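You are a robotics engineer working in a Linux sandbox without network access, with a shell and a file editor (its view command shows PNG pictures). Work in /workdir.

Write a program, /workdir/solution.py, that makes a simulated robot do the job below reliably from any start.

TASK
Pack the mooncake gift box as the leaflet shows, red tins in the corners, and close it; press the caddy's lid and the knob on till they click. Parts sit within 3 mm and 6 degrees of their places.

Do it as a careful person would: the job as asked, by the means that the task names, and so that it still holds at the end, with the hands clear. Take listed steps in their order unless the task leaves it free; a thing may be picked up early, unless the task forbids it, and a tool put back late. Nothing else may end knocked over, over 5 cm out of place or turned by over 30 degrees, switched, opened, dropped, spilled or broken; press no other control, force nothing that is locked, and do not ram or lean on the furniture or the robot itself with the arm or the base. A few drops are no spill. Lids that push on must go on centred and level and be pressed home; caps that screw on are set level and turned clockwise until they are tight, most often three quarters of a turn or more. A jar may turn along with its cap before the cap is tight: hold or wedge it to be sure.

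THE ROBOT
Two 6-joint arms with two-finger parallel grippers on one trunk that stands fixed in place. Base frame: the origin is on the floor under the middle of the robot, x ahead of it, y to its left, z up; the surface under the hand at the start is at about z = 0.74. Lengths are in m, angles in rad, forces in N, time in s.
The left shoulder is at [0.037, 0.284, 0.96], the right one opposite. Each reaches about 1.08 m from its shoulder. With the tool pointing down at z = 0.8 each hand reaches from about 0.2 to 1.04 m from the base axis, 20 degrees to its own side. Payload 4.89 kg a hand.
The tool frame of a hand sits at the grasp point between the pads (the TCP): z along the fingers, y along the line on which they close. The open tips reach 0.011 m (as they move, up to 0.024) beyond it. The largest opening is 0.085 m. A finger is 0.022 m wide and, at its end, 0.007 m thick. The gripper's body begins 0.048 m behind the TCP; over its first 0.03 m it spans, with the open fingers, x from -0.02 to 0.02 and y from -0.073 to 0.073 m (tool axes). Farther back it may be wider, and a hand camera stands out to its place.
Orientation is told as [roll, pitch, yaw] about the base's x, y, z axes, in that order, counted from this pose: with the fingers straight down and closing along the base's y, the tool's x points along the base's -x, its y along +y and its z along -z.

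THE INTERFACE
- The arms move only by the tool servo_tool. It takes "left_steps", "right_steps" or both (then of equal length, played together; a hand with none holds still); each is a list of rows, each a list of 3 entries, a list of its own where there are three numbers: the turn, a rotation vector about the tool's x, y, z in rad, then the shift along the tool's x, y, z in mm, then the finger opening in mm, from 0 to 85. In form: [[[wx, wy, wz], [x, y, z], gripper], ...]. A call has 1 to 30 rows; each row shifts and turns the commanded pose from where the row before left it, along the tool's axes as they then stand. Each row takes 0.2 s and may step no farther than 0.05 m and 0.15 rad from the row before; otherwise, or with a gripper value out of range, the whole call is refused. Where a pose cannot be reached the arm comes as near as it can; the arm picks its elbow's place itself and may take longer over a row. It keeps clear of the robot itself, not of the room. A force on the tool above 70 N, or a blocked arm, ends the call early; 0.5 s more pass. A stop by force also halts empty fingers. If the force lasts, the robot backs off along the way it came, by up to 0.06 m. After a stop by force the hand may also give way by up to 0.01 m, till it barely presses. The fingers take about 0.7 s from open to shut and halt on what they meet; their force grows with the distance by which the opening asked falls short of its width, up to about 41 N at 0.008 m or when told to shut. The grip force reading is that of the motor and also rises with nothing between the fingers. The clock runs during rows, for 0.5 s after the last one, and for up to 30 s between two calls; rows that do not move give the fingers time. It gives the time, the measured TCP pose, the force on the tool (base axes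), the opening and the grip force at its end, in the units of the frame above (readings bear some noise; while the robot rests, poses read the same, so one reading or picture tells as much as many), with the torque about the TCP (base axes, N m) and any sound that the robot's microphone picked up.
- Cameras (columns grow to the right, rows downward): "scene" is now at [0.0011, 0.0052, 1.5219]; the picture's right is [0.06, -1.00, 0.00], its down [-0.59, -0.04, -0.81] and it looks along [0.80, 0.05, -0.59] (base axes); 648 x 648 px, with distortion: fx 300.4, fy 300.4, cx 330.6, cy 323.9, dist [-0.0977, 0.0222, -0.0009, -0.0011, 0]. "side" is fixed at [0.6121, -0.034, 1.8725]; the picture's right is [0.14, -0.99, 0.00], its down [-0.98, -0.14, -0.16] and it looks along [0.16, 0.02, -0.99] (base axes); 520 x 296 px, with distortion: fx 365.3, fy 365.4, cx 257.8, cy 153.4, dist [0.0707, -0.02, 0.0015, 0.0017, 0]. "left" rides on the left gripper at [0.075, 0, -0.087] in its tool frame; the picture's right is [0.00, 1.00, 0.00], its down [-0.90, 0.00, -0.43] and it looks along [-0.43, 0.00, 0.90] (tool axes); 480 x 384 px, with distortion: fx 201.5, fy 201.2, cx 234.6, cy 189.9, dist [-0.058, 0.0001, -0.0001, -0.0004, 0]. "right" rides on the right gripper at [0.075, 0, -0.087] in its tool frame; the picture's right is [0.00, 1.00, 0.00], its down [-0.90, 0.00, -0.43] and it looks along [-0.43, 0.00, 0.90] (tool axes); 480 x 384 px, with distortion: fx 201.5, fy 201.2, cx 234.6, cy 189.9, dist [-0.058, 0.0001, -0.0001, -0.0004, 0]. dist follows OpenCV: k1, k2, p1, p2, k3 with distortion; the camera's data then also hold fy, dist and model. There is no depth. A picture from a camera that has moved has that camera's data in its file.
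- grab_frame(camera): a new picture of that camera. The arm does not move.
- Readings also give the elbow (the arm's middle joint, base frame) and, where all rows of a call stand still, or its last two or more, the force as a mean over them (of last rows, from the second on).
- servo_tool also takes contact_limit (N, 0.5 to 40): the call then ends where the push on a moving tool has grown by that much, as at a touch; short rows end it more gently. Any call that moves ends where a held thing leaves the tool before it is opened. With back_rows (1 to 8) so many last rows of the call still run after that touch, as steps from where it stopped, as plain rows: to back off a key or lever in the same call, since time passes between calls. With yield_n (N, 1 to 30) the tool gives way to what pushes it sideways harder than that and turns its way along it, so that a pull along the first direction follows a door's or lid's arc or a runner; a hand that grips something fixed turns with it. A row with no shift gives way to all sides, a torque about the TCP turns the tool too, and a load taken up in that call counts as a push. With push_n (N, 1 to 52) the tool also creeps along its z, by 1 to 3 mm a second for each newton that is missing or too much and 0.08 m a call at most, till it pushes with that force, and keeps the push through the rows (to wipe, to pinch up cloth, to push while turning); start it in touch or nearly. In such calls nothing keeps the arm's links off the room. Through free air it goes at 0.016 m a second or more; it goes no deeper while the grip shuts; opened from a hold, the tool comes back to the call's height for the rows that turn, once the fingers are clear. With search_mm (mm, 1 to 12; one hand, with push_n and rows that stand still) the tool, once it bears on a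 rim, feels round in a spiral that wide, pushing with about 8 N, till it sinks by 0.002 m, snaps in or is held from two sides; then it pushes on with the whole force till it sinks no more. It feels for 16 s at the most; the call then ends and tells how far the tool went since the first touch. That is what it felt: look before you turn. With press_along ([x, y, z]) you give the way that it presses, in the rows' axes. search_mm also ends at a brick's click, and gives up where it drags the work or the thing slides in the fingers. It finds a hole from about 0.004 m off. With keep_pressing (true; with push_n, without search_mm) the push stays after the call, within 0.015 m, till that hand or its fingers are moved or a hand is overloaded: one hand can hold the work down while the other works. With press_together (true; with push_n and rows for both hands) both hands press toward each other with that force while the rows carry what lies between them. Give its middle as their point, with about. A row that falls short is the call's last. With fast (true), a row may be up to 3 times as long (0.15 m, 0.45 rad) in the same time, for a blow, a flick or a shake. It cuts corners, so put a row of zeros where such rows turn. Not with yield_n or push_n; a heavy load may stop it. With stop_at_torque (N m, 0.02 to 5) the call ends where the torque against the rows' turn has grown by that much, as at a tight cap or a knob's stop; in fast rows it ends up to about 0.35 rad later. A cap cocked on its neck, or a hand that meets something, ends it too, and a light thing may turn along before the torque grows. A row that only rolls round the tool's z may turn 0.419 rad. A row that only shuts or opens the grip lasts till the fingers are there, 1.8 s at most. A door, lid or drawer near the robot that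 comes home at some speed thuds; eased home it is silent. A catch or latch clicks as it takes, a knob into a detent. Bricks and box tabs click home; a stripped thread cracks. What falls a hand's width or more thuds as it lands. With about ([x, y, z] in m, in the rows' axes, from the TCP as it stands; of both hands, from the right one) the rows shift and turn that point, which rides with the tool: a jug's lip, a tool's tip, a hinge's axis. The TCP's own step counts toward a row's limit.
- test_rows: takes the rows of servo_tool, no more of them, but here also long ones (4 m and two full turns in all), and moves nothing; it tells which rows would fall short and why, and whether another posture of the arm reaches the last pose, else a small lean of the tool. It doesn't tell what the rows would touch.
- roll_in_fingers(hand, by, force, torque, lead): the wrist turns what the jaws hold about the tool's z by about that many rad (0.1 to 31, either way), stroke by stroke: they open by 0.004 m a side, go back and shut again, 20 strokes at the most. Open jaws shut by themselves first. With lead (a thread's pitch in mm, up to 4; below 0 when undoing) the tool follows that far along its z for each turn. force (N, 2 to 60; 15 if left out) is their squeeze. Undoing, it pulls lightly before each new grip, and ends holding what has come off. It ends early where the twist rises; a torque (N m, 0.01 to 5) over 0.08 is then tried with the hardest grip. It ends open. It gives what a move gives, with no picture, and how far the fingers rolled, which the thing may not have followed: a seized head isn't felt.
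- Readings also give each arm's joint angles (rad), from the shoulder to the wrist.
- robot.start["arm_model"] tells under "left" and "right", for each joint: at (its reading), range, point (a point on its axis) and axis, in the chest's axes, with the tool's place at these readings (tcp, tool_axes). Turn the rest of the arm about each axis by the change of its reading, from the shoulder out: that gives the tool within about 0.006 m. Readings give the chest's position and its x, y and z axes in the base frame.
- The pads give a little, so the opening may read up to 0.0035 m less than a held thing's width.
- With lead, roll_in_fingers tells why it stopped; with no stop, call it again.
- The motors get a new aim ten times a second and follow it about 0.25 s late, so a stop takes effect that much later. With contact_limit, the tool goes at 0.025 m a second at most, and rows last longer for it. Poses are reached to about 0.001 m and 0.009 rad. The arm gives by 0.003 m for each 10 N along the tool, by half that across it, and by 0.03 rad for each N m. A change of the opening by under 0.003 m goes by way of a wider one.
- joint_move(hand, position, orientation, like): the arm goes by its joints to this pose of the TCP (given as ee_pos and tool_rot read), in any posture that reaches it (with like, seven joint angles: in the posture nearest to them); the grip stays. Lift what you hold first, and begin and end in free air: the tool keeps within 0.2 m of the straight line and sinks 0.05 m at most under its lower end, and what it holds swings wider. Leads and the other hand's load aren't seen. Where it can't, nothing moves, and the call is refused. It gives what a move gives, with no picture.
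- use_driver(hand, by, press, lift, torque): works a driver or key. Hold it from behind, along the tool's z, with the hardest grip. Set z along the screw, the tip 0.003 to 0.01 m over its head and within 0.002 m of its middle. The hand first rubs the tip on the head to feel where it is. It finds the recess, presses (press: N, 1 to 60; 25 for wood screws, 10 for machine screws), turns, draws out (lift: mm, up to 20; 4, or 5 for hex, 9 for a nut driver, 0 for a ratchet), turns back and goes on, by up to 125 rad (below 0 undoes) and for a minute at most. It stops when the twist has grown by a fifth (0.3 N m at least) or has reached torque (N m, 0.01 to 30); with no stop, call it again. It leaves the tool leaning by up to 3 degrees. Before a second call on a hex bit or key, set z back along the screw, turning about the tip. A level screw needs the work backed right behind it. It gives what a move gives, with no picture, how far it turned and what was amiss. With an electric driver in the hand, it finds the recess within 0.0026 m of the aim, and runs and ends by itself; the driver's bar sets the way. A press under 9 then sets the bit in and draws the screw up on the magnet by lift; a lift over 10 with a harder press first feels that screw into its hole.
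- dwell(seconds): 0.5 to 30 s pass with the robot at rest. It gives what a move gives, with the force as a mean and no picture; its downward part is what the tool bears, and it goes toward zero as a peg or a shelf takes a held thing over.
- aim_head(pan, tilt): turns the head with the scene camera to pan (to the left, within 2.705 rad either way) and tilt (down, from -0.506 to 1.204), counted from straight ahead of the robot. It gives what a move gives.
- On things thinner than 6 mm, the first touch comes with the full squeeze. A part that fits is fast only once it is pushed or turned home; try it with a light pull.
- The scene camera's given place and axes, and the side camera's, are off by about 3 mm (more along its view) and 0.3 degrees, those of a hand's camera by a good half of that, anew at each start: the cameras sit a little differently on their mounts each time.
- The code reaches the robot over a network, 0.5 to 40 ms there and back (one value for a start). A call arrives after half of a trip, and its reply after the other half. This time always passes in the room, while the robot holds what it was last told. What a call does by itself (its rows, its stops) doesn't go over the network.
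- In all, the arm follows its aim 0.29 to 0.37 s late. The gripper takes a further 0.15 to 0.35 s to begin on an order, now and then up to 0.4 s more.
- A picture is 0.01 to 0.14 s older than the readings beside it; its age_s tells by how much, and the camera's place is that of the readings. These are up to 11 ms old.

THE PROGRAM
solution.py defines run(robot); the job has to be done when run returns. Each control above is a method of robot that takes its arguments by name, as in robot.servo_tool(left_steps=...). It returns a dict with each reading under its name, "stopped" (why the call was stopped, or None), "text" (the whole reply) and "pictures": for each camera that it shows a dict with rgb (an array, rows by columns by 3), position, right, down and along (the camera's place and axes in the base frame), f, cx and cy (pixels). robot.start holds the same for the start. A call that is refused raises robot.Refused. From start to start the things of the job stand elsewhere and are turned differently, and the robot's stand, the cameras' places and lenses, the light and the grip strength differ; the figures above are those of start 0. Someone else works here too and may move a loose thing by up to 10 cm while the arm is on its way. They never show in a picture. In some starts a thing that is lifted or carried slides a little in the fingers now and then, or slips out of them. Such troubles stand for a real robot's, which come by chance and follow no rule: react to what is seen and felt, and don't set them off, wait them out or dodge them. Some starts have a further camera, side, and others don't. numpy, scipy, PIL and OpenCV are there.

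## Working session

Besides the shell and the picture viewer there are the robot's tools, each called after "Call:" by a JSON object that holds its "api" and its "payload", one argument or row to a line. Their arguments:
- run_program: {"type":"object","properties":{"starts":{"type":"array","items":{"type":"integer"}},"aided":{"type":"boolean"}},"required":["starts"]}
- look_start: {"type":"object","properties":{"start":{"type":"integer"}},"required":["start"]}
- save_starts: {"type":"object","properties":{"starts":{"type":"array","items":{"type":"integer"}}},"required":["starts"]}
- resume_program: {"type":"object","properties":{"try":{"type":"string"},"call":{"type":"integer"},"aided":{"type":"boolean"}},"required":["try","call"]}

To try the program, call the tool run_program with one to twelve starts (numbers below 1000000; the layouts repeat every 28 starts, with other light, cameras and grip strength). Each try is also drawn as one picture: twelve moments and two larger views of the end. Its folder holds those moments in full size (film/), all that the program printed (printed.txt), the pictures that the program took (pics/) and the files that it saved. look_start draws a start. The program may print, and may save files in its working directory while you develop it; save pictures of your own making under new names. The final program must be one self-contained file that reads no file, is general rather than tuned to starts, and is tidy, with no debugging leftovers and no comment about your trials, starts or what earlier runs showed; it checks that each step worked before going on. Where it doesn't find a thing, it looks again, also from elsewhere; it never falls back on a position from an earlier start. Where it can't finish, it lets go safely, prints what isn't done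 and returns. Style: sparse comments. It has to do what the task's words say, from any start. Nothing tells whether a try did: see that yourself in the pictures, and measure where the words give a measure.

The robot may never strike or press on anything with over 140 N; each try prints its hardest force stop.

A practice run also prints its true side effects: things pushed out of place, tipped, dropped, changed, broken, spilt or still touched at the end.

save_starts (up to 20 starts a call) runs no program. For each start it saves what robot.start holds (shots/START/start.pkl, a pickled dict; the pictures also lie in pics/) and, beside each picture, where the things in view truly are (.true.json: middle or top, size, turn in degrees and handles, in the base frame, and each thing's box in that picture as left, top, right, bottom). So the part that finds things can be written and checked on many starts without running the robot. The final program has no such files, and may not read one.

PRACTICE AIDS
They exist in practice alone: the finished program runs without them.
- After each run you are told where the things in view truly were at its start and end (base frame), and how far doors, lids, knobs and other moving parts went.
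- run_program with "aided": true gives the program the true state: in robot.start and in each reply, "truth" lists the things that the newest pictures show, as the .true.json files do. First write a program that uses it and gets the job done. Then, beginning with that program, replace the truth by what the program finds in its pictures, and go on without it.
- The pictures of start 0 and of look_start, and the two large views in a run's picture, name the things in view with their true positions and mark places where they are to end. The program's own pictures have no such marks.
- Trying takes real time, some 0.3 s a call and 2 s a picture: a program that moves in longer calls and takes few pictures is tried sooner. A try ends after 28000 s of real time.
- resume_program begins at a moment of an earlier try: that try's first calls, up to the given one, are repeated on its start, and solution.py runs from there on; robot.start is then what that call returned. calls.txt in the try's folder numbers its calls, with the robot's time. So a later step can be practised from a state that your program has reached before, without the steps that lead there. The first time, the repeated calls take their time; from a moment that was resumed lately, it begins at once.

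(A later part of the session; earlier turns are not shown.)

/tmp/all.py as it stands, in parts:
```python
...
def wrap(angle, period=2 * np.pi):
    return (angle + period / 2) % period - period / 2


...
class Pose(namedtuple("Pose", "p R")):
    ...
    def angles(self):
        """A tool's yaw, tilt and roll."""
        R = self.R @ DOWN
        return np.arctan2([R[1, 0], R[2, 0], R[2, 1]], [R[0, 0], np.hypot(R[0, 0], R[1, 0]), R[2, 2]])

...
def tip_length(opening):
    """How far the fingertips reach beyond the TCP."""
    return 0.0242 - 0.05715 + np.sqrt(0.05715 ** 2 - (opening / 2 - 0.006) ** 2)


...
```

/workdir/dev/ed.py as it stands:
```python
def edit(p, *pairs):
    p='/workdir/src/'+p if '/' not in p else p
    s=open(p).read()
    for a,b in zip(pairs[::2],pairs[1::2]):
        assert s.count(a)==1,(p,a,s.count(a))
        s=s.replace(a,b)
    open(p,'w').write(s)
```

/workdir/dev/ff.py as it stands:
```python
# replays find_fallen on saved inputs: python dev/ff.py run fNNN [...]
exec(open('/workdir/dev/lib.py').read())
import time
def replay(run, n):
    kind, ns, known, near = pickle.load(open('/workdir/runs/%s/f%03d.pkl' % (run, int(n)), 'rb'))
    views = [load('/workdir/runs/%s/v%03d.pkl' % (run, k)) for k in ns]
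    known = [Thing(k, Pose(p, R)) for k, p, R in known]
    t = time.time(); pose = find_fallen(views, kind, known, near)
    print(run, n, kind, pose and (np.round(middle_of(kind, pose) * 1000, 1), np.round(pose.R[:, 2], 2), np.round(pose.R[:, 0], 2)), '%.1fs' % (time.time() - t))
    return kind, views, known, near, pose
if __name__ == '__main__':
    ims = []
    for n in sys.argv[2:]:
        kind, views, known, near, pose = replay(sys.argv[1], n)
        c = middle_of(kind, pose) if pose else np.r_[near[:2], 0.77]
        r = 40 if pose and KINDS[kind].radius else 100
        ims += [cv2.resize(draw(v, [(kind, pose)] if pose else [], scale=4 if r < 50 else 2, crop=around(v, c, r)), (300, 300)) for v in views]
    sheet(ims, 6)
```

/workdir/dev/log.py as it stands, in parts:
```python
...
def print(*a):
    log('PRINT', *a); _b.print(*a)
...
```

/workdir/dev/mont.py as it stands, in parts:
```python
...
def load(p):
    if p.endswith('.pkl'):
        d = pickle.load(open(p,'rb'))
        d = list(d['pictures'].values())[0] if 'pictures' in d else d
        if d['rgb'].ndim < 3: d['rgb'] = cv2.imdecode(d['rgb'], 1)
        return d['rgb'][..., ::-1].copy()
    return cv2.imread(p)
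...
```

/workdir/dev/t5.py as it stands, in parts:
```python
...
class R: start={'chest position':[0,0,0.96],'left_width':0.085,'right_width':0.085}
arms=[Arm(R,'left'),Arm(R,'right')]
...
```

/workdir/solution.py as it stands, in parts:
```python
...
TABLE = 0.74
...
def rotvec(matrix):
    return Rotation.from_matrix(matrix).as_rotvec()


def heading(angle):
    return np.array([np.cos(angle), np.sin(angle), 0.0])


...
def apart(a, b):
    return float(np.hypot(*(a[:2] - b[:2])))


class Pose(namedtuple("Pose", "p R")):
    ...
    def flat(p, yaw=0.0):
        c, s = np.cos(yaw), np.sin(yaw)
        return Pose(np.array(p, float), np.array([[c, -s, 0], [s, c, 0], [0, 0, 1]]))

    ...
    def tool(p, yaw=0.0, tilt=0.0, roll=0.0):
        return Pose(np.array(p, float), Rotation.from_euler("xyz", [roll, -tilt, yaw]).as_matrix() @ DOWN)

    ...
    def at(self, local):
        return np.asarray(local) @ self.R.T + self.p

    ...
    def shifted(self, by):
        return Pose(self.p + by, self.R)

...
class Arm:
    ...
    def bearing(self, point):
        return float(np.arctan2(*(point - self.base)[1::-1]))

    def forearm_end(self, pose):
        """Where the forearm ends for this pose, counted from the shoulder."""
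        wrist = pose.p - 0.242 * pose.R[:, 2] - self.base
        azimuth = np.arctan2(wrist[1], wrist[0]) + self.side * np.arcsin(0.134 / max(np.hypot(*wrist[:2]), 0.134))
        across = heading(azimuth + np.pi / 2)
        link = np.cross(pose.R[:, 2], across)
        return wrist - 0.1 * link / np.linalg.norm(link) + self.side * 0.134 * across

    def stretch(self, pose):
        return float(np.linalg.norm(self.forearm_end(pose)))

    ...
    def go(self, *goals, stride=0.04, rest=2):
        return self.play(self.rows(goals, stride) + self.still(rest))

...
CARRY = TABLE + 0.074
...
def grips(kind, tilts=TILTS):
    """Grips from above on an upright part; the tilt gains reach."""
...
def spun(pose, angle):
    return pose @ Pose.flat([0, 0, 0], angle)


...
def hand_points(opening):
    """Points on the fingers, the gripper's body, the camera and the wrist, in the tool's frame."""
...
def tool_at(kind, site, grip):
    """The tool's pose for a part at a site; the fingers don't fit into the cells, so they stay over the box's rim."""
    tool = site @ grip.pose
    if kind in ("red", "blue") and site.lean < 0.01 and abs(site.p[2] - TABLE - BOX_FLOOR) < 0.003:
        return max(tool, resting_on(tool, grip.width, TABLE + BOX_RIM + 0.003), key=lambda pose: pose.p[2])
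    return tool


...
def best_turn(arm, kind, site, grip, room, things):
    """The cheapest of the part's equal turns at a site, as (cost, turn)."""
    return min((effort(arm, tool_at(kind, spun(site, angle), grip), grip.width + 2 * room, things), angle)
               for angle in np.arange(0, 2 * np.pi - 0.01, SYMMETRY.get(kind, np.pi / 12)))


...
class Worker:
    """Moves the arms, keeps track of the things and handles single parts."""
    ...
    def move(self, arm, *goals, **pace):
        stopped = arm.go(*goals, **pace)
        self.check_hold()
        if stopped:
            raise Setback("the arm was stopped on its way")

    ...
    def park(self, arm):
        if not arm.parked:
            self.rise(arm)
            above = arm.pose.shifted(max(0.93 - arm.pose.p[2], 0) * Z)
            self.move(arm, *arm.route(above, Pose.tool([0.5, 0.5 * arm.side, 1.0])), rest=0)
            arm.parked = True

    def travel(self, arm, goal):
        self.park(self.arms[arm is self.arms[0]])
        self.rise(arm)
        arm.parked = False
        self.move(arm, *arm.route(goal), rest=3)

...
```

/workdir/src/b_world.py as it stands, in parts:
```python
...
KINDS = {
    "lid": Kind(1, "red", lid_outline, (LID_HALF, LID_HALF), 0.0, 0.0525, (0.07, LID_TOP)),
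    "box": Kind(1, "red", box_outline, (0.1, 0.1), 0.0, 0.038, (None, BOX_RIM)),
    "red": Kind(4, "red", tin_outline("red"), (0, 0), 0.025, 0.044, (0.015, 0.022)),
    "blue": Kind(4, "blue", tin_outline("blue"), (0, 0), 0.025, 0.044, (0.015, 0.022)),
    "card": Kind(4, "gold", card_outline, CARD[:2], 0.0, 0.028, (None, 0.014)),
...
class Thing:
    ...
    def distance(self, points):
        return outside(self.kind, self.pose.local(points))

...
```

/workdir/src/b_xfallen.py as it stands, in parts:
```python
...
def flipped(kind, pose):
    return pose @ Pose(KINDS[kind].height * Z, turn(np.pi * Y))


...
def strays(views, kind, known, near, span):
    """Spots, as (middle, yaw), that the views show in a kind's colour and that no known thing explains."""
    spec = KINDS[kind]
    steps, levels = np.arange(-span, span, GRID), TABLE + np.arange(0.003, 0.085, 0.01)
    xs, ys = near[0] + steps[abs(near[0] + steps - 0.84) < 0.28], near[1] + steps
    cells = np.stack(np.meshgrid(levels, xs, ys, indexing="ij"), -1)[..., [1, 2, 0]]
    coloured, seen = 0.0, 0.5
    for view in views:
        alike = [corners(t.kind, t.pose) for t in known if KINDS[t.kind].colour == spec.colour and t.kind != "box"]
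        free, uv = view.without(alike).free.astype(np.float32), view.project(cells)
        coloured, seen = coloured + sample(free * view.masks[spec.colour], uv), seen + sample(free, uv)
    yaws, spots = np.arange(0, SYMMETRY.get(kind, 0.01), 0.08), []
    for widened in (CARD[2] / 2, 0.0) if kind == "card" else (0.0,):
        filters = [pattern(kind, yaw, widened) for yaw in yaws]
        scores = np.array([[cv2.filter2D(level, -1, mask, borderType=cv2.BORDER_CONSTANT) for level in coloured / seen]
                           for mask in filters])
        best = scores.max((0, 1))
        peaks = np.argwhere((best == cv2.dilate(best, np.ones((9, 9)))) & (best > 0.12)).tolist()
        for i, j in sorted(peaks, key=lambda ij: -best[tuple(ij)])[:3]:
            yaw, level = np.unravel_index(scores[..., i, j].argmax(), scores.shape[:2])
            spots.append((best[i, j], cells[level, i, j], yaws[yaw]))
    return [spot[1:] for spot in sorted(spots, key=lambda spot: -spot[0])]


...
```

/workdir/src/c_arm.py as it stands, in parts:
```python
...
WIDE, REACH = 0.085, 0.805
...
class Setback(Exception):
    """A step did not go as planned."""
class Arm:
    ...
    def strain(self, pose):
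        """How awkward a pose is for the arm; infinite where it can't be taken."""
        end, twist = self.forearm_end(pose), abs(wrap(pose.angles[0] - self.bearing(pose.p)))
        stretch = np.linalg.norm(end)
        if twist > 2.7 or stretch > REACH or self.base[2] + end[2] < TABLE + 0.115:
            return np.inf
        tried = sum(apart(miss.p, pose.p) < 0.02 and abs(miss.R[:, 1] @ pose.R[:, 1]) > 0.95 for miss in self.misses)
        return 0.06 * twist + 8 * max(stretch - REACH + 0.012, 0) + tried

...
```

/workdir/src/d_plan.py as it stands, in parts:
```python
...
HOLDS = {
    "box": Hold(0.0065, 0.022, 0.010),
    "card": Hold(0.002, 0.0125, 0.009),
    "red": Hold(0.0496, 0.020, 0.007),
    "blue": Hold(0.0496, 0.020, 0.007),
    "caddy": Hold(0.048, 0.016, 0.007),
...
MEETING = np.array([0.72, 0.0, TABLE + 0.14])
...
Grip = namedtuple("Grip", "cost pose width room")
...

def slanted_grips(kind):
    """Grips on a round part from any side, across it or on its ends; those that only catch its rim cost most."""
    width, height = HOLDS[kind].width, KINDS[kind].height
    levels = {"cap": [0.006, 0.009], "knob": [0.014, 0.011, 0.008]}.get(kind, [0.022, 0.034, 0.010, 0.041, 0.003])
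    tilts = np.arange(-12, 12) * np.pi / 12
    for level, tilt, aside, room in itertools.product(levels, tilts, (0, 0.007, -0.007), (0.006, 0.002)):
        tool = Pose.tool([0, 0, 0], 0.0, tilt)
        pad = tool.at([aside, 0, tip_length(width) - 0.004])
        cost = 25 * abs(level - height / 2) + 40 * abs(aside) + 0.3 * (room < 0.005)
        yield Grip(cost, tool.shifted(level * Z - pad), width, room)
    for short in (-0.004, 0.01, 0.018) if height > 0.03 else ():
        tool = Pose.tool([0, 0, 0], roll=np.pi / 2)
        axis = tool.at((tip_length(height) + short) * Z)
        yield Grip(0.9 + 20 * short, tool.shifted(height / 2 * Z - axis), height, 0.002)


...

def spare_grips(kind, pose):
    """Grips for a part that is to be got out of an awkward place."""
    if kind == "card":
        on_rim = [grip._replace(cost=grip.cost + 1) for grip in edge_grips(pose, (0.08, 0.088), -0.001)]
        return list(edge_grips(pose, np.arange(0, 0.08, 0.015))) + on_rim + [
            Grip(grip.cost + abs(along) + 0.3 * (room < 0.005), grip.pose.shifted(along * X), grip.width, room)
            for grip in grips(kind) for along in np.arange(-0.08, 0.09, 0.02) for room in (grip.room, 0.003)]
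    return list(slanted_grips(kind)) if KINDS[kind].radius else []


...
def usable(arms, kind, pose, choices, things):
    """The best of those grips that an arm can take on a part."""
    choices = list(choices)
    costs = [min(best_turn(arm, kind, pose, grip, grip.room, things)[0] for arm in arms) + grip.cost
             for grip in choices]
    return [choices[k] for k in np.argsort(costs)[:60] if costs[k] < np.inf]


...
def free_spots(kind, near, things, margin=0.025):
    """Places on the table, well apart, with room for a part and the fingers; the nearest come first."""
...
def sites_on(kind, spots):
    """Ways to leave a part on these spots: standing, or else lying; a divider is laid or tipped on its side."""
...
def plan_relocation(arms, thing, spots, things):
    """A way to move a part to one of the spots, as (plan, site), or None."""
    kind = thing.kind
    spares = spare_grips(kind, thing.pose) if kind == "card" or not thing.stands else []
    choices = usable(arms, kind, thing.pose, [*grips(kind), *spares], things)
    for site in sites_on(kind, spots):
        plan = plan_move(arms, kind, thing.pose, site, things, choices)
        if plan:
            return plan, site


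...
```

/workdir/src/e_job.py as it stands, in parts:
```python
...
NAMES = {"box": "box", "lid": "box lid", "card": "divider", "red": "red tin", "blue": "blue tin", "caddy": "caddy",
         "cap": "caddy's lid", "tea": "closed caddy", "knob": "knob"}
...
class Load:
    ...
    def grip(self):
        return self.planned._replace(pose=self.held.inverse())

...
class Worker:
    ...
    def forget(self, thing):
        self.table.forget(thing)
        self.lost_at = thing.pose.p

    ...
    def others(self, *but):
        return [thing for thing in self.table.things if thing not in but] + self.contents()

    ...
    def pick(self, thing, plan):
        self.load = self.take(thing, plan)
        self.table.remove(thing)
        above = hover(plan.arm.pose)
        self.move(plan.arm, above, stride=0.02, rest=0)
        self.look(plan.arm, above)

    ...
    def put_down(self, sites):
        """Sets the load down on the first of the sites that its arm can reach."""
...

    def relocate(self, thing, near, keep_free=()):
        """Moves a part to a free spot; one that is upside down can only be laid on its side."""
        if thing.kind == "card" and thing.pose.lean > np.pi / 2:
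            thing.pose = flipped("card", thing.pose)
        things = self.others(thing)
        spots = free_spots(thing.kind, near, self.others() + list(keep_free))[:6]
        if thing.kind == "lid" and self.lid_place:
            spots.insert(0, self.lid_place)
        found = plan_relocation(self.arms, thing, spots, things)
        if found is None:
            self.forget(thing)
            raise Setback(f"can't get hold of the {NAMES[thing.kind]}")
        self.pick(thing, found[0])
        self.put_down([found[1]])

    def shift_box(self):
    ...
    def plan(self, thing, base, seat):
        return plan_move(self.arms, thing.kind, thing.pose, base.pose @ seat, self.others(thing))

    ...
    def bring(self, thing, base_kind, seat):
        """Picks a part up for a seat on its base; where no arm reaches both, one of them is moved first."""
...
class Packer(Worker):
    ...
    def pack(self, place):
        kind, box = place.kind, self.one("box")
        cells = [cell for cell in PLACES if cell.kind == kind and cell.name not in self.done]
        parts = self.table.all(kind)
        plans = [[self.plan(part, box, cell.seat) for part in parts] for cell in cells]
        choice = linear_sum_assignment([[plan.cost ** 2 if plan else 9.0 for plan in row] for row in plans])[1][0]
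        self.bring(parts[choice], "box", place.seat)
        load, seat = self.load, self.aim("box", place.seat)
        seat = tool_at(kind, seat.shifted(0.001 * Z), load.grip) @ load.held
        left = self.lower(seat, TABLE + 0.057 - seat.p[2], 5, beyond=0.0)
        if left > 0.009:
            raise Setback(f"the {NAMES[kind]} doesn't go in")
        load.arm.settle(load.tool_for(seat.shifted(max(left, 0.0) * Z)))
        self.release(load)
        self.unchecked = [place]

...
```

Call:
{"api": "run_program", "payload": {
  "starts": [14,15,16,17,18,19,20]
}}

```text
start 14: the program ran to its end; ended at 747 s after 407 calls; force stops 0; side effects: none; picture: runs/047_start14/film.png
truly, at the start (base frame, m): 
truly, at the end (base frame, m): mooncake box base middle [0.846, 0.064, 0.758], turned -96.0 degrees; slotted card divider middle [0.849, 0.093, 0.761], turned -6.0 degrees; slotted card divider middle [0.843, 0.036, 0.761], turned -6.0 degrees; slotted card divider middle [0.875, 0.061, 0.761], turned -96.0 degrees; slotted card divider middle [0.817, 0.068, 0.761], turned -96.0 degrees; lotus mooncake tin middle [0.795, 0.127, 0.769], turned -6.0 degrees; lotus mooncake tin middle [0.896, 0.002, 0.769], turned -105.0 degrees; lotus mooncake tin middle [0.783, 0.014, 0.769], turned -101.0 degrees; lotus mooncake tin middle [0.909, 0.115, 0.769], turned -61.0 degrees; bean mooncake tin middle [0.789, 0.071, 0.769], turned 9.0 degrees; bean mooncake tin middle [0.84, 0.008, 0.769], turned -127.0 degrees; bean mooncake tin middle [0.852, 0.12, 0.769], turned -75.0 degrees; bean mooncake tin middle [0.903, 0.057, 0.769], turned -63.0 degrees; tea caddy middle [0.847, 0.064, 0.767], turned 16.0 degrees; mooncake box lid middle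 [0.846, 0.063, 0.775], turned 174.0 degrees; tea caddy lid middle [0.847, 0.064, 0.785], turned -149.0 degrees
The box is packed and closed.

start 15: the program ran to its end; ended at 751 s after 401 calls; force stops 0; side effects: none; picture: runs/047_start15/film.png
truly, at the start (base frame, m): mooncake box base middle [0.895, 0.073, 0.758], turned -12.0 degrees; slotted card divider middle [0.685, -0.274, 0.759], turned -83.0 degrees; slotted card divider middle [0.72, -0.27, 0.759], turned -83.0 degrees; slotted card divider middle [0.756, -0.266, 0.759], turned -83.0 degrees; slotted card divider middle [0.792, -0.262, 0.759], turned -83.0 degrees; lotus mooncake tin middle [0.664, -0.037, 0.762], turned 86.0 degrees; lotus mooncake tin middle [0.73, -0.417, 0.762], turned 62.0 degrees; lotus mooncake tin middle [0.942, -0.155, 0.762], turned -35.0 degrees; lotus mooncake tin middle [0.891, -0.333, 0.762], turned 57.0 degrees; bean mooncake tin middle [1.057, -0.354, 0.762], turned -142.0 degrees; bean mooncake tin middle [0.886, -0.418, 0.762], turned 134.0 degrees; bean mooncake tin middle [0.856, -0.154, 0.762], turned 177.0 degrees; bean mooncake tin middle [0.874, -0.516, 0.762], turned 138.0 degrees; tea caddy middle [0.686, 0.23, 0.76], turned 18.0 degrees; mooncake box lid middle [0.86, 0.368, 0.771], turned -158.0 degrees; tea caddy lid middle [0.7, 0.061, 0.746], turned 84.0 degrees
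truly, at the end (base frame, m): mooncake box base middle [0.893, 0.072, 0.758], turned -11.0 degrees; slotted card divider middle [0.899, 0.1, 0.761], turned -11.0 degrees; slotted card divider middle [0.887, 0.044, 0.761], turned -11.0 degrees; slotted card divider middle [0.921, 0.067, 0.761], turned -101.0 degrees; slotted card divider middle [0.864, 0.078, 0.761], turned -102.0 degrees; lotus mooncake tin middle [0.96, 0.117, 0.769], turned 106.0 degrees; lotus mooncake tin middle [0.938, 0.004, 0.769], turned 82.0 degrees; lotus mooncake tin middle [0.848, 0.139, 0.769], turned -14.0 degrees; lotus mooncake tin middle [0.826, 0.027, 0.769], turned 92.0 degrees; bean mooncake tin middle [0.904, 0.127, 0.769], turned -122.0 degrees; bean mooncake tin middle [0.882, 0.016, 0.769], turned 154.0 degrees; bean mooncake tin middle [0.949, 0.061, 0.769], turned 136.0 degrees; bean mooncake tin middle [0.837, 0.083, 0.769], turned -176.0 degrees; tea caddy middle [0.893, 0.072, 0.767], turned -23.0 degrees; mooncake box lid middle [0.893, 0.072, 0.775], turned 169.0 degrees; tea caddy lid middle [0.893, 0.072, 0.785], turned 57.0 degrees
The box is packed and closed.

start 16: the program ran to its end; ended at 682 s after 313 calls; force stops 0; side effects: none; picture: runs/047_start16/film.png
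truly, at the start (base frame, m): 
truly, at the end (base frame, m): mooncake box base middle [0.843, 0.2, 0.758], turned -120.0 degrees; slotted card divider middle [0.857, 0.225, 0.761], turned -30.0 degrees; slotted card divider middle [0.828, 0.175, 0.761], turned -30.0 degrees; slotted card divider middle [0.868, 0.186, 0.761], turned 60.0 degrees; slotted card divider middle [0.818, 0.214, 0.761], turned 60.0 degrees; lotus mooncake tin middle [0.821, 0.278, 0.769], turned -60.0 degrees; lotus mooncake tin middle [0.764, 0.178, 0.769], turned -100.0 degrees; lotus mooncake tin middle [0.863, 0.122, 0.769], turned 3.0 degrees; lotus mooncake tin middle [0.919, 0.221, 0.769], turned 103.0 degrees; bean mooncake tin middle [0.656, 0.092, 0.762], turned 160.0 degrees; bean mooncake tin middle [1.091, -0.215, 0.762], turned -89.0 degrees; bean mooncake tin middle [0.956, -0.038, 0.762], turned 112.0 degrees; bean mooncake tin middle [0.918, -0.224, 0.762], turned -124.0 degrees; tea caddy middle [0.64, 0.344, 0.76], turned -104.0 degrees; mooncake box lid middle [0.921, 0.516, 0.771], turned 79.0 degrees; tea caddy lid middle [0.635, 0.206, 0.746], turned -61.0 degrees
Setback: can't get hold of the blue tin.
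Setback: can't get hold of the blue tin.
Setback: can't get hold of the blue tin.
Setback: can't get hold of the blue tin.
Setback: can't get hold of the blue tin.
Setback: can't get hold of the blue tin.
Setback: can't get hold of the blue tin.
Not done: blue tin 1, blue tin 2, blue tin 3, blue tin 4, caddy's lid, closed caddy, knob, last check, box lid.

start 17: the program ran to its end; ended at 766 s after 422 calls; force stops 0; side effects: none; picture: runs/047_start17/film.png
truly, at the start (base frame, m): mooncake box base middle [0.871, 0.08, 0.758], turned -39.0 degrees; slotted card divider middle [0.649, -0.197, 0.759], turned -95.0 degrees; slotted card divider middle [0.684, -0.2, 0.759], turned -95.0 degrees; slotted card divider middle [0.72, -0.203, 0.759], turned -95.0 degrees; slotted card divider middle [0.756, -0.206, 0.759], turned -95.0 degrees; lotus mooncake tin middle [0.945, -0.192, 0.762], turned 42.0 degrees; lotus mooncake tin middle [1.063, -0.275, 0.762], turned 107.0 degrees; lotus mooncake tin middle [0.841, -0.327, 0.762], turned -109.0 degrees; lotus mooncake tin middle [0.729, -0.367, 0.762], turned 20.0 degrees; bean mooncake tin middle [0.899, -0.411, 0.762], turned 128.0 degrees; bean mooncake tin middle [0.843, -0.209, 0.762], turned -158.0 degrees; bean mooncake tin middle [0.949, -0.105, 0.762], turned -84.0 degrees; bean mooncake tin middle [0.956, -0.285, 0.762], turned -104.0 degrees; tea caddy middle [0.659, 0.159, 0.76], turned 162.0 degrees; mooncake box lid middle [0.889, 0.367, 0.771], turned -175.0 degrees; tea caddy lid middle [0.722, 0.33, 0.746], turned -158.0 degrees
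truly, at the end (base frame, m): mooncake box base middle [0.867, 0.078, 0.758], turned -40.0 degrees; slotted card divider middle [0.886, 0.101, 0.761], turned -40.0 degrees; slotted card divider middle [0.849, 0.056, 0.761], turned -40.0 degrees; slotted card divider middle [0.89, 0.06, 0.761], turned 50.0 degrees; slotted card divider middle [0.846, 0.097, 0.761], turned -130.0 degrees; lotus mooncake tin middle [0.859, 0.158, 0.769], turned 62.0 degrees; lotus mooncake tin middle [0.948, 0.085, 0.769], turned 128.0 degrees; lotus mooncake tin middle [0.875, -0.003, 0.769], turned -90.0 degrees; lotus mooncake tin middle [0.787, 0.07, 0.769], turned 56.0 degrees; bean mooncake tin middle [0.832, 0.034, 0.769], turned 120.0 degrees; bean mooncake tin middle [0.904, 0.122, 0.769], turned -140.0 degrees; bean mooncake tin middle [0.911, 0.042, 0.769], turned -63.0 degrees; bean mooncake tin middle [0.823, 0.114, 0.769], turned -81.0 degrees; tea caddy middle [0.867, 0.078, 0.767], turned -163.0 degrees; mooncake box lid middle [0.868, 0.078, 0.775], turned 140.0 degrees; brass lid knob middle [0.868, 0.078, 0.809], turned 5.0 degrees
Setback: the red tin has moved.
The box is packed and closed.

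start 18: the program ran to its end; ended at 527 s after 221 calls; force stops 0; side effects: none; picture: runs/047_start18/film.png
truly, at the start (base frame, m): mooncake box base middle [0.83, 0.025, 0.758], turned -96.0 degrees; slotted card divider middle [0.72, -0.216, 0.759], turned -106.0 degrees; slotted card divider middle [0.754, -0.226, 0.759], turned -106.0 degrees; slotted card divider middle [0.789, -0.236, 0.759], turned -106.0 degrees; slotted card divider middle [0.823, -0.246, 0.759], turned -106.0 degrees; lotus mooncake tin middle [1.086, -0.256, 0.762], turned -108.0 degrees; lotus mooncake tin middle [0.929, -0.504, 0.762], turned 102.0 degrees; lotus mooncake tin middle [0.917, -0.282, 0.762], turned -65.0 degrees; lotus mooncake tin middle [0.805, -0.444, 0.762], turned -144.0 degrees; bean mooncake tin middle [0.666, -0.054, 0.762], turned -8.0 degrees; bean mooncake tin middle [0.727, -0.39, 0.762], turned 96.0 degrees; bean mooncake tin middle [0.978, -0.133, 0.762], turned 7.0 degrees; bean mooncake tin middle [1.02, -0.338, 0.762], turned 78.0 degrees; tea caddy middle [0.677, 0.132, 0.76], turned 179.0 degrees; mooncake box lid middle [0.882, 0.309, 0.771], turned 78.0 degrees; tea caddy lid middle [0.653, 0.331, 0.746], turned -116.0 degrees
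truly, at the end (base frame, m): 
Setback: can't get hold of the red tin.
Setback: can't get hold of the red tin.
Setback: can't get hold of the red tin.
Setback: can't get hold of the red tin.
Setback: can't get hold of the red tin.
Setback: can't get hold of the red tin.
Setback: can't get hold of the red tin.
Not done: red tin 1, red tin 2, red tin 3, red tin 4, blue tin 1, blue tin 2, blue tin 3, blue tin 4, caddy's lid, closed caddy, knob, last check, box lid.

start 19: the program ran to its end; ended at 644 s after 309 calls; force stops 0; side effects: none; picture: runs/047_start19/film.png
truly, at the start (base frame, m): 
truly, at the end (base frame, m): mooncake box base middle [0.866, 0.045, 0.758], turned -176.0 degrees; slotted card divider middle [0.864, 0.074, 0.761], turned 4.0 degrees; slotted card divider middle [0.868, 0.016, 0.761], turned 4.0 degrees; slotted card divider middle [0.894, 0.047, 0.761], turned -86.0 degrees; slotted card divider middle [0.837, 0.042, 0.761], turned -86.0 degrees; lotus mooncake tin middle [0.926, -0.008, 0.769], turned 95.0 degrees; lotus mooncake tin middle [0.813, -0.016, 0.769], turned -175.0 degrees; lotus mooncake tin middle [0.918, 0.106, 0.769], turned -6.0 degrees; lotus mooncake tin middle [0.805, 0.097, 0.769], turned -47.0 degrees; bean mooncake tin middle [0.979, -0.177, 0.762], turned -63.0 degrees; bean mooncake tin middle [0.868, -0.417, 0.762], turned 122.0 degrees; bean mooncake tin middle [1.12, -0.269, 0.762], turned -177.0 degrees; bean mooncake tin middle [0.764, -0.355, 0.762], turned -61.0 degrees; tea caddy middle [0.687, 0.117, 0.76], turned -45.0 degrees; mooncake box lid middle [0.773, 0.411, 0.771], turned 3.0 degrees; tea caddy lid middle [0.699, 0.229, 0.746], turned 5.0 degrees
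Setback: can't get hold of the blue tin.
Setback: can't get hold of the blue tin.
Setback: can't get hold of the blue tin.
Setback: can't get hold of the blue tin.
Setback: can't get hold of the blue tin.
Setback: can't get hold of the blue tin.
Setback: can't get hold of the blue tin.
Not done: blue tin 1, blue tin 2, blue tin 3, blue tin 4, caddy's lid, closed caddy, knob, last check, box lid.

start 20: the program ran to its end; ended at 890 s after 472 calls; force stops 0; side effects: none; picture: runs/047_start20/film.png
truly, at the start (base frame, m): mooncake box base middle [0.829, 0.042, 0.758], turned -85.0 degrees; slotted card divider middle [0.686, -0.2, 0.759], turned -82.0 degrees; slotted card divider middle [0.722, -0.195, 0.759], turned -82.0 degrees; slotted card divider middle [0.757, -0.19, 0.759], turned -82.0 degrees; slotted card divider middle [0.793, -0.186, 0.759], turned -82.0 degrees; lotus mooncake tin middle [0.65, 0.161, 0.762], turned -71.0 degrees; lotus mooncake tin middle [0.95, -0.177, 0.762], turned -96.0 degrees; lotus mooncake tin middle [1.027, -0.22, 0.762], turned -123.0 degrees; lotus mooncake tin middle [0.736, -0.452, 0.762], turned -4.0 degrees; bean mooncake tin middle [0.981, 0.012, 0.762], turned -179.0 degrees; bean mooncake tin middle [0.662, -0.358, 0.762], turned -39.0 degrees; bean mooncake tin middle [0.869, -0.159, 0.762], turned -162.0 degrees; bean mooncake tin middle [0.975, -0.382, 0.762], turned 110.0 degrees; tea caddy middle [0.662, -0.053, 0.76], turned 53.0 degrees; mooncake box lid middle [0.834, 0.275, 0.771], turned 0.0 degrees; tea caddy lid middle [0.757, 0.451, 0.746], turned -9.0 degrees
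truly, at the end (base frame, m): mooncake box base middle [0.828, 0.042, 0.758], turned -85.0 degrees; slotted card divider middle [0.825, 0.071, 0.761], turned 5.0 degrees; slotted card divider middle [0.831, 0.013, 0.761], turned -175.0 degrees; slotted card divider middle [0.856, 0.044, 0.761], turned -85.0 degrees; slotted card divider middle [0.799, 0.04, 0.761], turned 95.0 degrees; lotus mooncake tin middle [0.879, 0.104, 0.769], turned -74.0 degrees; lotus mooncake tin middle [0.765, 0.093, 0.769], turned -76.0 degrees; lotus mooncake tin middle [0.889, -0.01, 0.769], turned -115.0 degrees; lotus mooncake tin middle [0.777, -0.021, 0.769], turned 27.0 degrees; bean mooncake tin middle [0.885, 0.048, 0.769], turned 153.0 degrees; bean mooncake tin middle [0.832, -0.014, 0.769], turned -20.0 degrees; bean mooncake tin middle [0.771, 0.036, 0.769], turned -109.0 degrees; bean mooncake tin middle [0.822, 0.1, 0.769], turned 147.0 degrees; tea caddy middle [0.828, 0.043, 0.767], turned 59.0 degrees; mooncake box lid middle [0.829, 0.042, 0.775], turned 5.0 degrees; tea caddy lid middle [0.828, 0.043, 0.785], turned -47.0 degrees
Setback: the divider slipped out of the fingers.
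Setback: the red tin slipped out of the fingers.
The box is packed and closed.
```

```bash
cd /workdir; cat src/*.py | cmp - solution.py; cat > dev/u5.py <<'E'
exec(open('/workdir/dev/t5.py').read().split("for run,n,slot")[0])
arm=arms[1]
for p in ((1.091,-0.215),(1.086,-0.256),(1.12,-0.269),(1.14,-0.2),(1.16,-0.3),(1.12,-0.05),(1.12,-0.6)):
    pose=Pose.flat([*p,TABLE]); out=[]
    for g in grips('red',np.arange(0.5,1.41,0.1)):
        c,a=best_turn(arm,'red',pose,g,g.room,[])
        t=tool_at('red',spun(pose,arm.bearing(pose.p)-0.1),g)
        out.append('%.1f:%s s%.3f/%.3f z%.3f low%.3f'%(g.cost,'%.2f'%c,arm.stretch(t),arm.stretch(t.shifted((CARRY+0.04-t.p[2])*Z)),arm.base[2]+arm.forearm_end(t)[2]-TABLE,t.at(hand_points(0.0636))[12:,2].min()-TABLE))
    print(p,'dist %.3f'%apart(pose.p,arm.base)); print('   ',' | '.join(out[1::2]))
E
python dev/u5.py
```

```text
(1.091, -0.215) dist 1.051
    0.6:inf s0.817/0.817 z0.187 low0.036 | 0.8:0.16 s0.794/0.790 z0.139 low0.023 | 1.0:inf s0.784/0.775 z0.087 low-0.002 | 1.2:inf s0.788/0.774 z0.032 low-0.025 | 1.4:inf s0.807/0.787 z-0.023 low-0.047
(1.086, -0.256) dist 1.039
    0.6:0.18 s0.805/0.805 z0.187 low0.036 | 0.8:0.16 s0.782/0.777 z0.139 low0.023 | 1.0:inf s0.772/0.763 z0.087 low-0.002 | 1.2:inf s0.776/0.762 z0.032 low-0.025 | 1.4:inf s0.795/0.775 z-0.023 low-0.047
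(1.12, -0.269) dist 1.071
    0.6:inf s0.837/0.837 z0.187 low0.036 | 0.8:inf s0.813/0.809 z0.139 low0.023 | 1.0:inf s0.803/0.795 z0.087 low-0.002 | 1.2:inf s0.808/0.793 z0.032 low-0.025 | 1.4:inf s0.826/0.806 z-0.023 low-0.047
(1.14, -0.2) dist 1.102
    0.6:inf s0.869/0.869 z0.187 low0.036 | 0.8:inf s0.845/0.841 z0.139 low0.023 | 1.0:inf s0.835/0.826 z0.087 low-0.002 | 1.2:inf s0.839/0.825 z0.032 low-0.025 | 1.4:inf s0.856/0.837 z-0.023 low-0.047
(1.16, -0.3) dist 1.107
    0.6:inf s0.873/0.873 z0.187 low0.036 | 0.8:inf s0.849/0.846 z0.139 low0.023 | 1.0:inf s0.839/0.831 z0.087 low-0.002 | 1.2:inf s0.843/0.829 z0.032 low-0.025 | 1.4:inf s0.861/0.842 z-0.023 low-0.047
(1.12, -0.05) dist 1.123
    0.6:inf s0.889/0.889 z0.187 low0.036 | 0.8:inf s0.866/0.862 z0.139 low0.023 | 1.0:inf s0.855/0.847 z0.087 low-0.002 | 1.2:inf s0.859/0.846 z0.032 low-0.025 | 1.4:inf s0.876/0.858 z-0.023 low-0.047
(1.12, -0.6) dist 1.075
    0.6:inf s0.841/0.842 z0.187 low0.036 | 0.8:inf s0.818/0.814 z0.139 low0.023 | 1.0:inf s0.808/0.799 z0.087 low-0.002 | 1.2:inf s0.812/0.798 z0.032 low-0.025 | 1.4:inf s0.830/0.811 z-0.023 low-0.047
```

View /workdir/runs/047_start19/film.png

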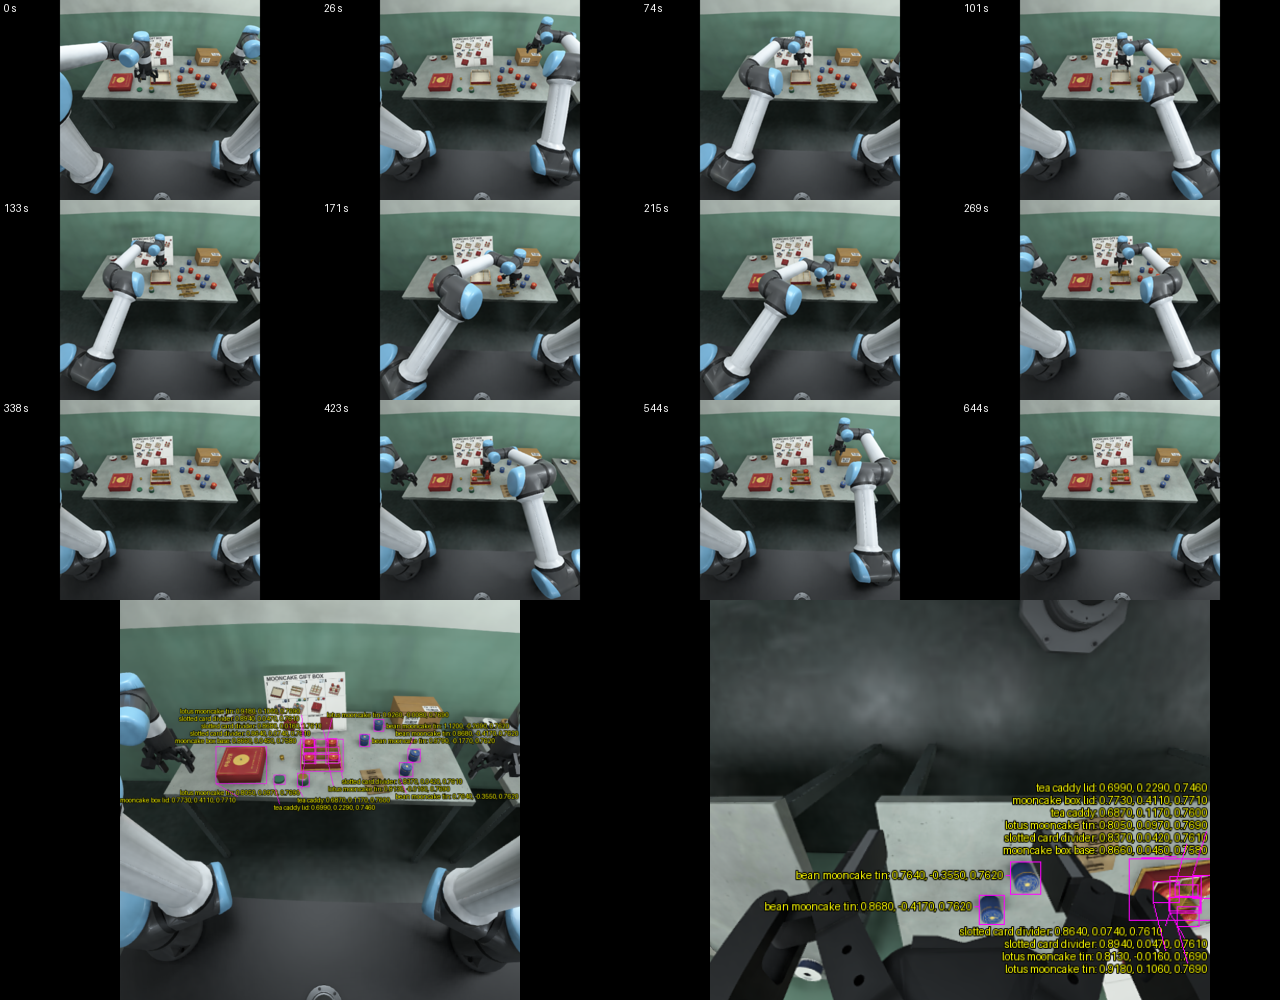

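```bash
cd /workdir; cp solution.py /tmp/solution_047.py; python - <<'E'
import pickle
s=pickle.load(open('/workdir/shots/308/start.pkl','rb'))
m=s['arm_model']['right']
print([ (j['range']) for j in (m['joints'] if 'joints' in m else [])] or m)
E
(cat src/*.py; cat <<'E'


def run(robot):
    w = Worker(robot); arm = w.arms[1]; w.park(w.arms[0])
    for twist, tilt in ((0.0, 0.9), (2.95, -0.9), (-2.95, -0.9)):
        p = np.array([1.0, -0.27, 0.88]); b = arm.bearing(p)
        w.travel(arm, Pose.tool([0.85, -0.3, 0.97], b + twist, 0.0))
        w.move(arm, Pose.tool(p, b + twist, tilt), rest=3)
        for want in (0.79, 0.80, 0.805, 0.81, 0.814, 0.818):
            goal = Pose.tool(p, b + twist, tilt)
            while arm.stretch(goal) < want: goal = goal.shifted(0.0005 * heading(b))
            st = arm.go(goal, stride=0.01, rest=3)
            print(twist, want, goal.p.round(3), 'err', ((arm.pose.p - goal.p) * 1000).round(1), (rotvec(arm.pose.R @ goal.R.T) * 1000).round(0), st and st[:80], 'elbow', round(arm.reply['right_joint angles'][3], 2), 'w3', round(arm.reply['right_joint angles'][6], 2))
        w.move(arm, Pose.tool(p, b + twist, tilt), Pose.tool([0.85, -0.3, 0.97], b + twist, 0.0))
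E
) > solution.py
```

```text
{'at': [0.0082, -0.14957, 0.0, 1.85459, 1.70519, 1.57045, 0.00873], 'range': [[-2.96706, 2.96706], [-1.65806, 1.95477], [0.0, 0.0], [0.03491, 2.86234], [-1.15192, 4.76475], [-2.96706, 2.96706], [-3.05433, 3.05433]], 'point': [[0.06, -0.42, 0.0], [0.0589, -0.282, 0.0], [0.0589, -0.282, 0.0], [-0.0034, -0.4135, 0.4203], [0.3851, -0.4104, 0.3678], [0.3841, -0.2834, 0.3678], [0.4841, -0.2825, 0.2678]], 'axis': [[0.0, 0.0, 1.0], [-0.0082, 1.0, 0.0], [0.0, 0.0, 0.0], [-0.0082, 1.0, 0.0], [0.0082, -1.0, 0.0], [-1.0, -0.0082, -0.0003], [0.0003, 0.0004, -1.0]], 'slides': [False, False, False, False, False, False, False], 'tcp': [0.4841, -0.2824, 0.1258], 'tool_axes': [[-1.0, 0.0005, -0.0003], [0.0005, 1.0, 0.0004], [0.0003, 0.0004, -1.0]]}
```

Call:
{"api": "run_program", "payload": {
  "starts": [0],
  "aided": true
}}

```text
start 0: the program ran to its end; ended at 68 s after 29 calls; force stops 0; side effects: none; picture: runs/048_start0/film.png
truly, at the start (base frame, m): 
truly, at the end (base frame, m): 
0.0 0.79 [ 1.1   -0.254  0.88 ] err [0.4 0.1 0. ] [2. 1. 1.] None elbow 0.51 w3 -0.1
0.0 0.8 [ 1.11  -0.253  0.88 ] err [ 0.4  0.  -0.6] [2. 1. 1.] None elbow 0.4 w3 -0.1
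0.0 0.805 [ 1.115 -0.252  0.88 ] err [-0.6  0.3  0.5] [2. 1. 1.] None elbow 0.34 w3 -0.1
0.0 0.81 [ 1.119 -0.251  0.88 ] err [ 0.4 -0.3  0.1] [-4. -5. -5.] None elbow 0.26 w3 -0.1
0.0 0.814 [ 1.123 -0.25   0.88 ] err [ 0.7 -0.  -0.7] [1. 3. 3.] None elbow 0.15 w3 -0.1
0.0 0.818 [ 1.127 -0.25   0.88 ] err [-1.2 -0.3  0.5] [ 2. -4.  3.] None elbow 0.07 w3 -0.1
2.95 0.79 [ 1.095 -0.255  0.88 ] err [0.  2.7 0.7] [ 22.  -0. -23.] None elbow 0.5 w3 -3.06
2.95 0.8 [ 1.105 -0.253  0.88 ] err [-9.9  1.1  0.7] [ 22.  -0. -23.] None elbow 0.5 w3 -3.06
2.95 0.805 [ 1.11  -0.253  0.88 ] err [0.1 2.1 0.6] [ 22.  -0. -23.] None elbow 0.34 w3 -3.06
2.95 0.81 [ 1.115 -0.252  0.88 ] err [-4.9  1.3  0.6] [ 22.  -0. -23.] None elbow 0.34 w3 -3.06
2.95 0.814 [ 1.119 -0.251  0.88 ] err [-0.8  1.3  0. ] [ 22.  -0. -23.] None elbow 0.17 w3 -3.06
2.95 0.818 [ 1.122 -0.25   0.88 ] err [-4.8  0.7  0.1] [ 22.  -0. -23.] None elbow 0.17 w3 -3.06
-2.95 0.79 [ 1.098 -0.254  0.88 ] err [ 0.7 -0.2  0.5] [-2.  1.  1.] None elbow 0.51 w3 2.89
-2.95 0.8 [ 1.108 -0.253  0.88 ] err [-0.   0.  -0.2] [7. 0. 1.] None elbow 0.41 w3 2.9
-2.95 0.805 [ 1.113 -0.252  0.88 ] err [-0.7  0.6  0. ] [-2.  1. -8.] None elbow 0.35 w3 2.9
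-2.95 0.81 [ 1.118 -0.251  0.88 ] err [0.6 0.  0.2] [-2.  1.  1.] None elbow 0.24 w3 2.89
-2.95 0.814 [ 1.121 -0.251  0.88 ] err [ 0.  -0.6 -0.5] [-2.  1.  1.] None elbow 0.16 w3 2.89
-2.95 0.818 [ 1.125 -0.25   0.88 ] err [-1.9  0.4  0. ] [-2.  1.  1.] None elbow 0.06 w3 2.89
```

```bash
cd /workdir; cat > /tmp/e.py <<'E'
exec(open('/workdir/dev/ed.py').read())
edit('c_arm.py', '''        """How awkward a pose is for the arm; infinite where it can't be taken."""
        end, twist = self.forearm_end(pose), abs(wrap(pose.angles[0] - self.bearing(pose.p)))
        stretch = np.linalg.norm(end)
        if twist > 2.7 or stretch > REACH or self.base[2] + end[2] < TABLE + 0.115:
            return np.inf
''', '''        """How awkward a pose is for the arm; infinite where it can't be taken. Steep poses may use the margins."""
        end, twist = self.forearm_end(pose), self.side * wrap(pose.angles[0] - self.bearing(pose.p))
        stretch, steep = np.linalg.norm(end), pose.R[2, 2] > -0.8
        too_low = self.base[2] + end[2] < TABLE + 0.115
        if too_low or not -2.7 < twist < 2.7 + 0.3 * steep or stretch > REACH + 0.007 * steep:
            return np.inf
''', 'return 0.06 * twist + 8', 'return 0.06 * abs(twist) + 8')
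edit('d_plan.py', '''def slanted_grips(kind):''', '''def reaching_grips(kind):
    """Steep grips, up to the fingers' very ends, on an upright round part that stands far away."""
    width, height, room = HOLDS[kind]
    tip = tip_length(width)
    for tilt, side, short in itertools.product((0.7, 0.8, 0.9), (1, -1), (0.0, 0.005, 0.009)):
        tool = Pose.tool([0, 0, 0], 0.0, side * tilt)
        pad, lowest = tool.at([side * 0.006, 0, tip - 0.003]), tool.at([side * 0.011, 0, tip])
        yield Grip(tilt + 15 * short, tool.shifted([-pad[0] - side * short, 0, height + 0.003 - lowest[2]]), width, room)


def slanted_grips(kind):''',
'''def spare_grips(kind, pose):
    """Grips for a part that is to be got out of an awkward place."""
''', '''def spare_grips(thing):
    """Grips for a part that is to be got out of an awkward place."""
    kind, pose = thing.kind, thing.pose
''',
'''    return list(slanted_grips(kind)) if KINDS[kind].radius else []
''', '''    if not KINDS[kind].radius:
        return []
    return reaching_grips(kind) if thing.stands else slanted_grips(kind)
''',
'''    spares = spare_grips(kind, thing.pose) if kind == "card" or not thing.stands else []
    choices = usable(arms, kind, thing.pose, [*grips(kind), *spares], things)
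    for site in sites_on(kind, spots):
''', '''    choices = usable(arms, kind, thing.pose, [*grips(kind), *spare_grips(thing)], things)
    for site in sites_on(kind, spots):
''')
edit('b_xfallen.py', 'abs(near[0] + steps - 0.84) < 0.28', 'abs(near[0] + steps - 0.86) < 0.3')
edit('e_job.py', '''    def relocate(self, thing, near, keep_free=()):
        """Moves a part to a free spot; one that is upside down can only be laid on its side."""
        if thing.kind == "card" and thing.pose.lean > np.pi / 2:
            thing.pose = flipped("card", thing.pose)
        things = self.others(thing)
        spots = free_spots(thing.kind, near, self.others() + list(keep_free))[:6]
        if thing.kind == "lid" and self.lid_place:
            spots.insert(0, self.lid_place)
        found = plan_relocation(self.arms, thing, spots, things)
        if found is None:
            self.forget(thing)
            raise Setback(f"can't get hold of the {NAMES[thing.kind]}")
        self.pick(thing, found[0])
        self.put_down([found[1]])
''', '''    def relocation(self, thing, near, keep_free=(), without=None):
        spots = free_spots(thing.kind, near, self.others() + list(keep_free))[:6]
        if thing.kind == "lid" and self.lid_place:
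            spots.insert(0, self.lid_place)
        return plan_relocation(self.arms, thing, spots, self.others(thing, without))

    def make_room(self, thing, near):
        """Moves away a neighbour that keeps the hands from a part."""
        neighbours = [t for t in self.table.things if t is not thing and t.stands and KINDS[t.kind].radius]
        for other in sorted(neighbours, key=lambda other: thing.distance(other.pose.p))[:3]:
            if self.relocation(other, MEETING) and self.relocation(thing, near, without=other):
                return self.relocate(other, MEETING)

    def relocate(self, thing, near, keep_free=()):
        """Moves a part to a free spot; one that is upside down can only be laid on its side."""
        if thing.kind == "card" and thing.pose.lean > np.pi / 2:
            thing.pose = flipped("card", thing.pose)
        found = self.relocation(thing, near, keep_free)
        if found is None:
            self.make_room(thing, near)
            self.forget(thing)
            raise Setback(f"can't get hold of the {NAMES[thing.kind]}")
        self.pick(thing, found[0])
        self.put_down([found[1]])
''',
'''        choice = linear_sum_assignment([[plan.cost ** 2 if plan else 9.0 for plan in row] for row in plans])[1][0]
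        self.bring(parts[choice], "box", place.seat)
''', '''        costs = [[plan.cost ** 2 if plan else 9.0 + 3 * (row is plans[0]) for plan in row] for row in plans]
        self.bring(parts[linear_sum_assignment(costs)[1][0]], "box", place.seat)
''')
E
python /tmp/e.py; awk 'length>120' src/*.py; cat > dev/u5.py <<'E'
exec(open('/workdir/dev/t5.py').read().split("for run,n,slot")[0])
L={16:([(0.656,0.092),(1.091,-0.215),(0.956,-0.038),(0.918,-0.224)],1,(0.843,0.2),(0.7,-0.2)),
   18:([(1.086,-0.256),(0.929,-0.504),(0.917,-0.282),(0.805,-0.444),(0.666,-0.054),(0.727,-0.39),(0.978,-0.133),(1.02,-0.338)],0,(0.83,0.025),(0.77,-0.23)),
   19:([(0.979,-0.177),(0.868,-0.417),(1.12,-0.269),(0.764,-0.355)],2,(0.866,0.045),(0.7,-0.2)),
   'a':([(1.13,-0.24),(1.04,-0.26)],0,(0.866,0.045),(0.7,-0.2)),
   'b':([(1.135,-0.3),(1.07,-0.36),(1.06,-0.25)],0,(0.866,0.045),(0.7,-0.2)),
   'c':([(1.10,-0.13)],0,(0.866,0.045),(0.7,-0.2))}
for k,(ps,i,b,r) in L.items():
    ts=[Thing('blue',Pose.flat([*p,TABLE])) for p in ps]+[Thing('box',Pose.flat([*b,TABLE])),Thing('rack',Pose.flat([*r,TABLE+0.005],1.57))]
    th=ts[i]; t=time.time(); spots=free_spots('blue',np.array([b[0]-0.15,b[1],0]),ts)[:6]
    f=plan_relocation(arms,th,spots,[t for t in ts if t is not th])
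    if f:
        p=f[0]; t0=tool_at('blue',spun(th.pose,p.first_turn),p.grip); t1=spun(f[1],p.last_turn)@p.grip.pose
        print(k,p.arm.hand,'cost %.2f grip %.3f'%(p.cost,p.grip.cost),t0.angles.round(2),'stretch %.3f'%p.arm.stretch(t0),t1.angles.round(2),f[1].p.round(3),'%.1fs'%(time.time()-t))
    else: print(k,'none')
E
python dev/u5.py
```

```text
        yield Grip(tilt + 15 * short, tool.shifted([-pad[0] - side * short, 0, height + 0.003 - lowest[2]]), width, room)
16 right cost 1.02 grip 0.700 [0.26 0.7  0.  ] stretch 0.803 [0.79 0.7  0.  ] [0.68 0.2  0.74] 1.4s
18 right cost 0.88 grip 0.600 [0.26 0.6  0.  ] stretch 0.804 [0.52 0.6  0.  ] [0.66 0.04 0.74] 1.2s
19 right cost 1.30 grip 0.875 [0.26 0.8  0.  ] stretch 0.807 [0.52 0.8  0.  ] [0.7  0.04 0.74] 1.0s
a none
b none
c right cost 1.40 grip 0.935 [0.26 0.8  0.  ] stretch 0.812 [0.52 0.8  0.  ] [0.7  0.04 0.74] 0.8s
```

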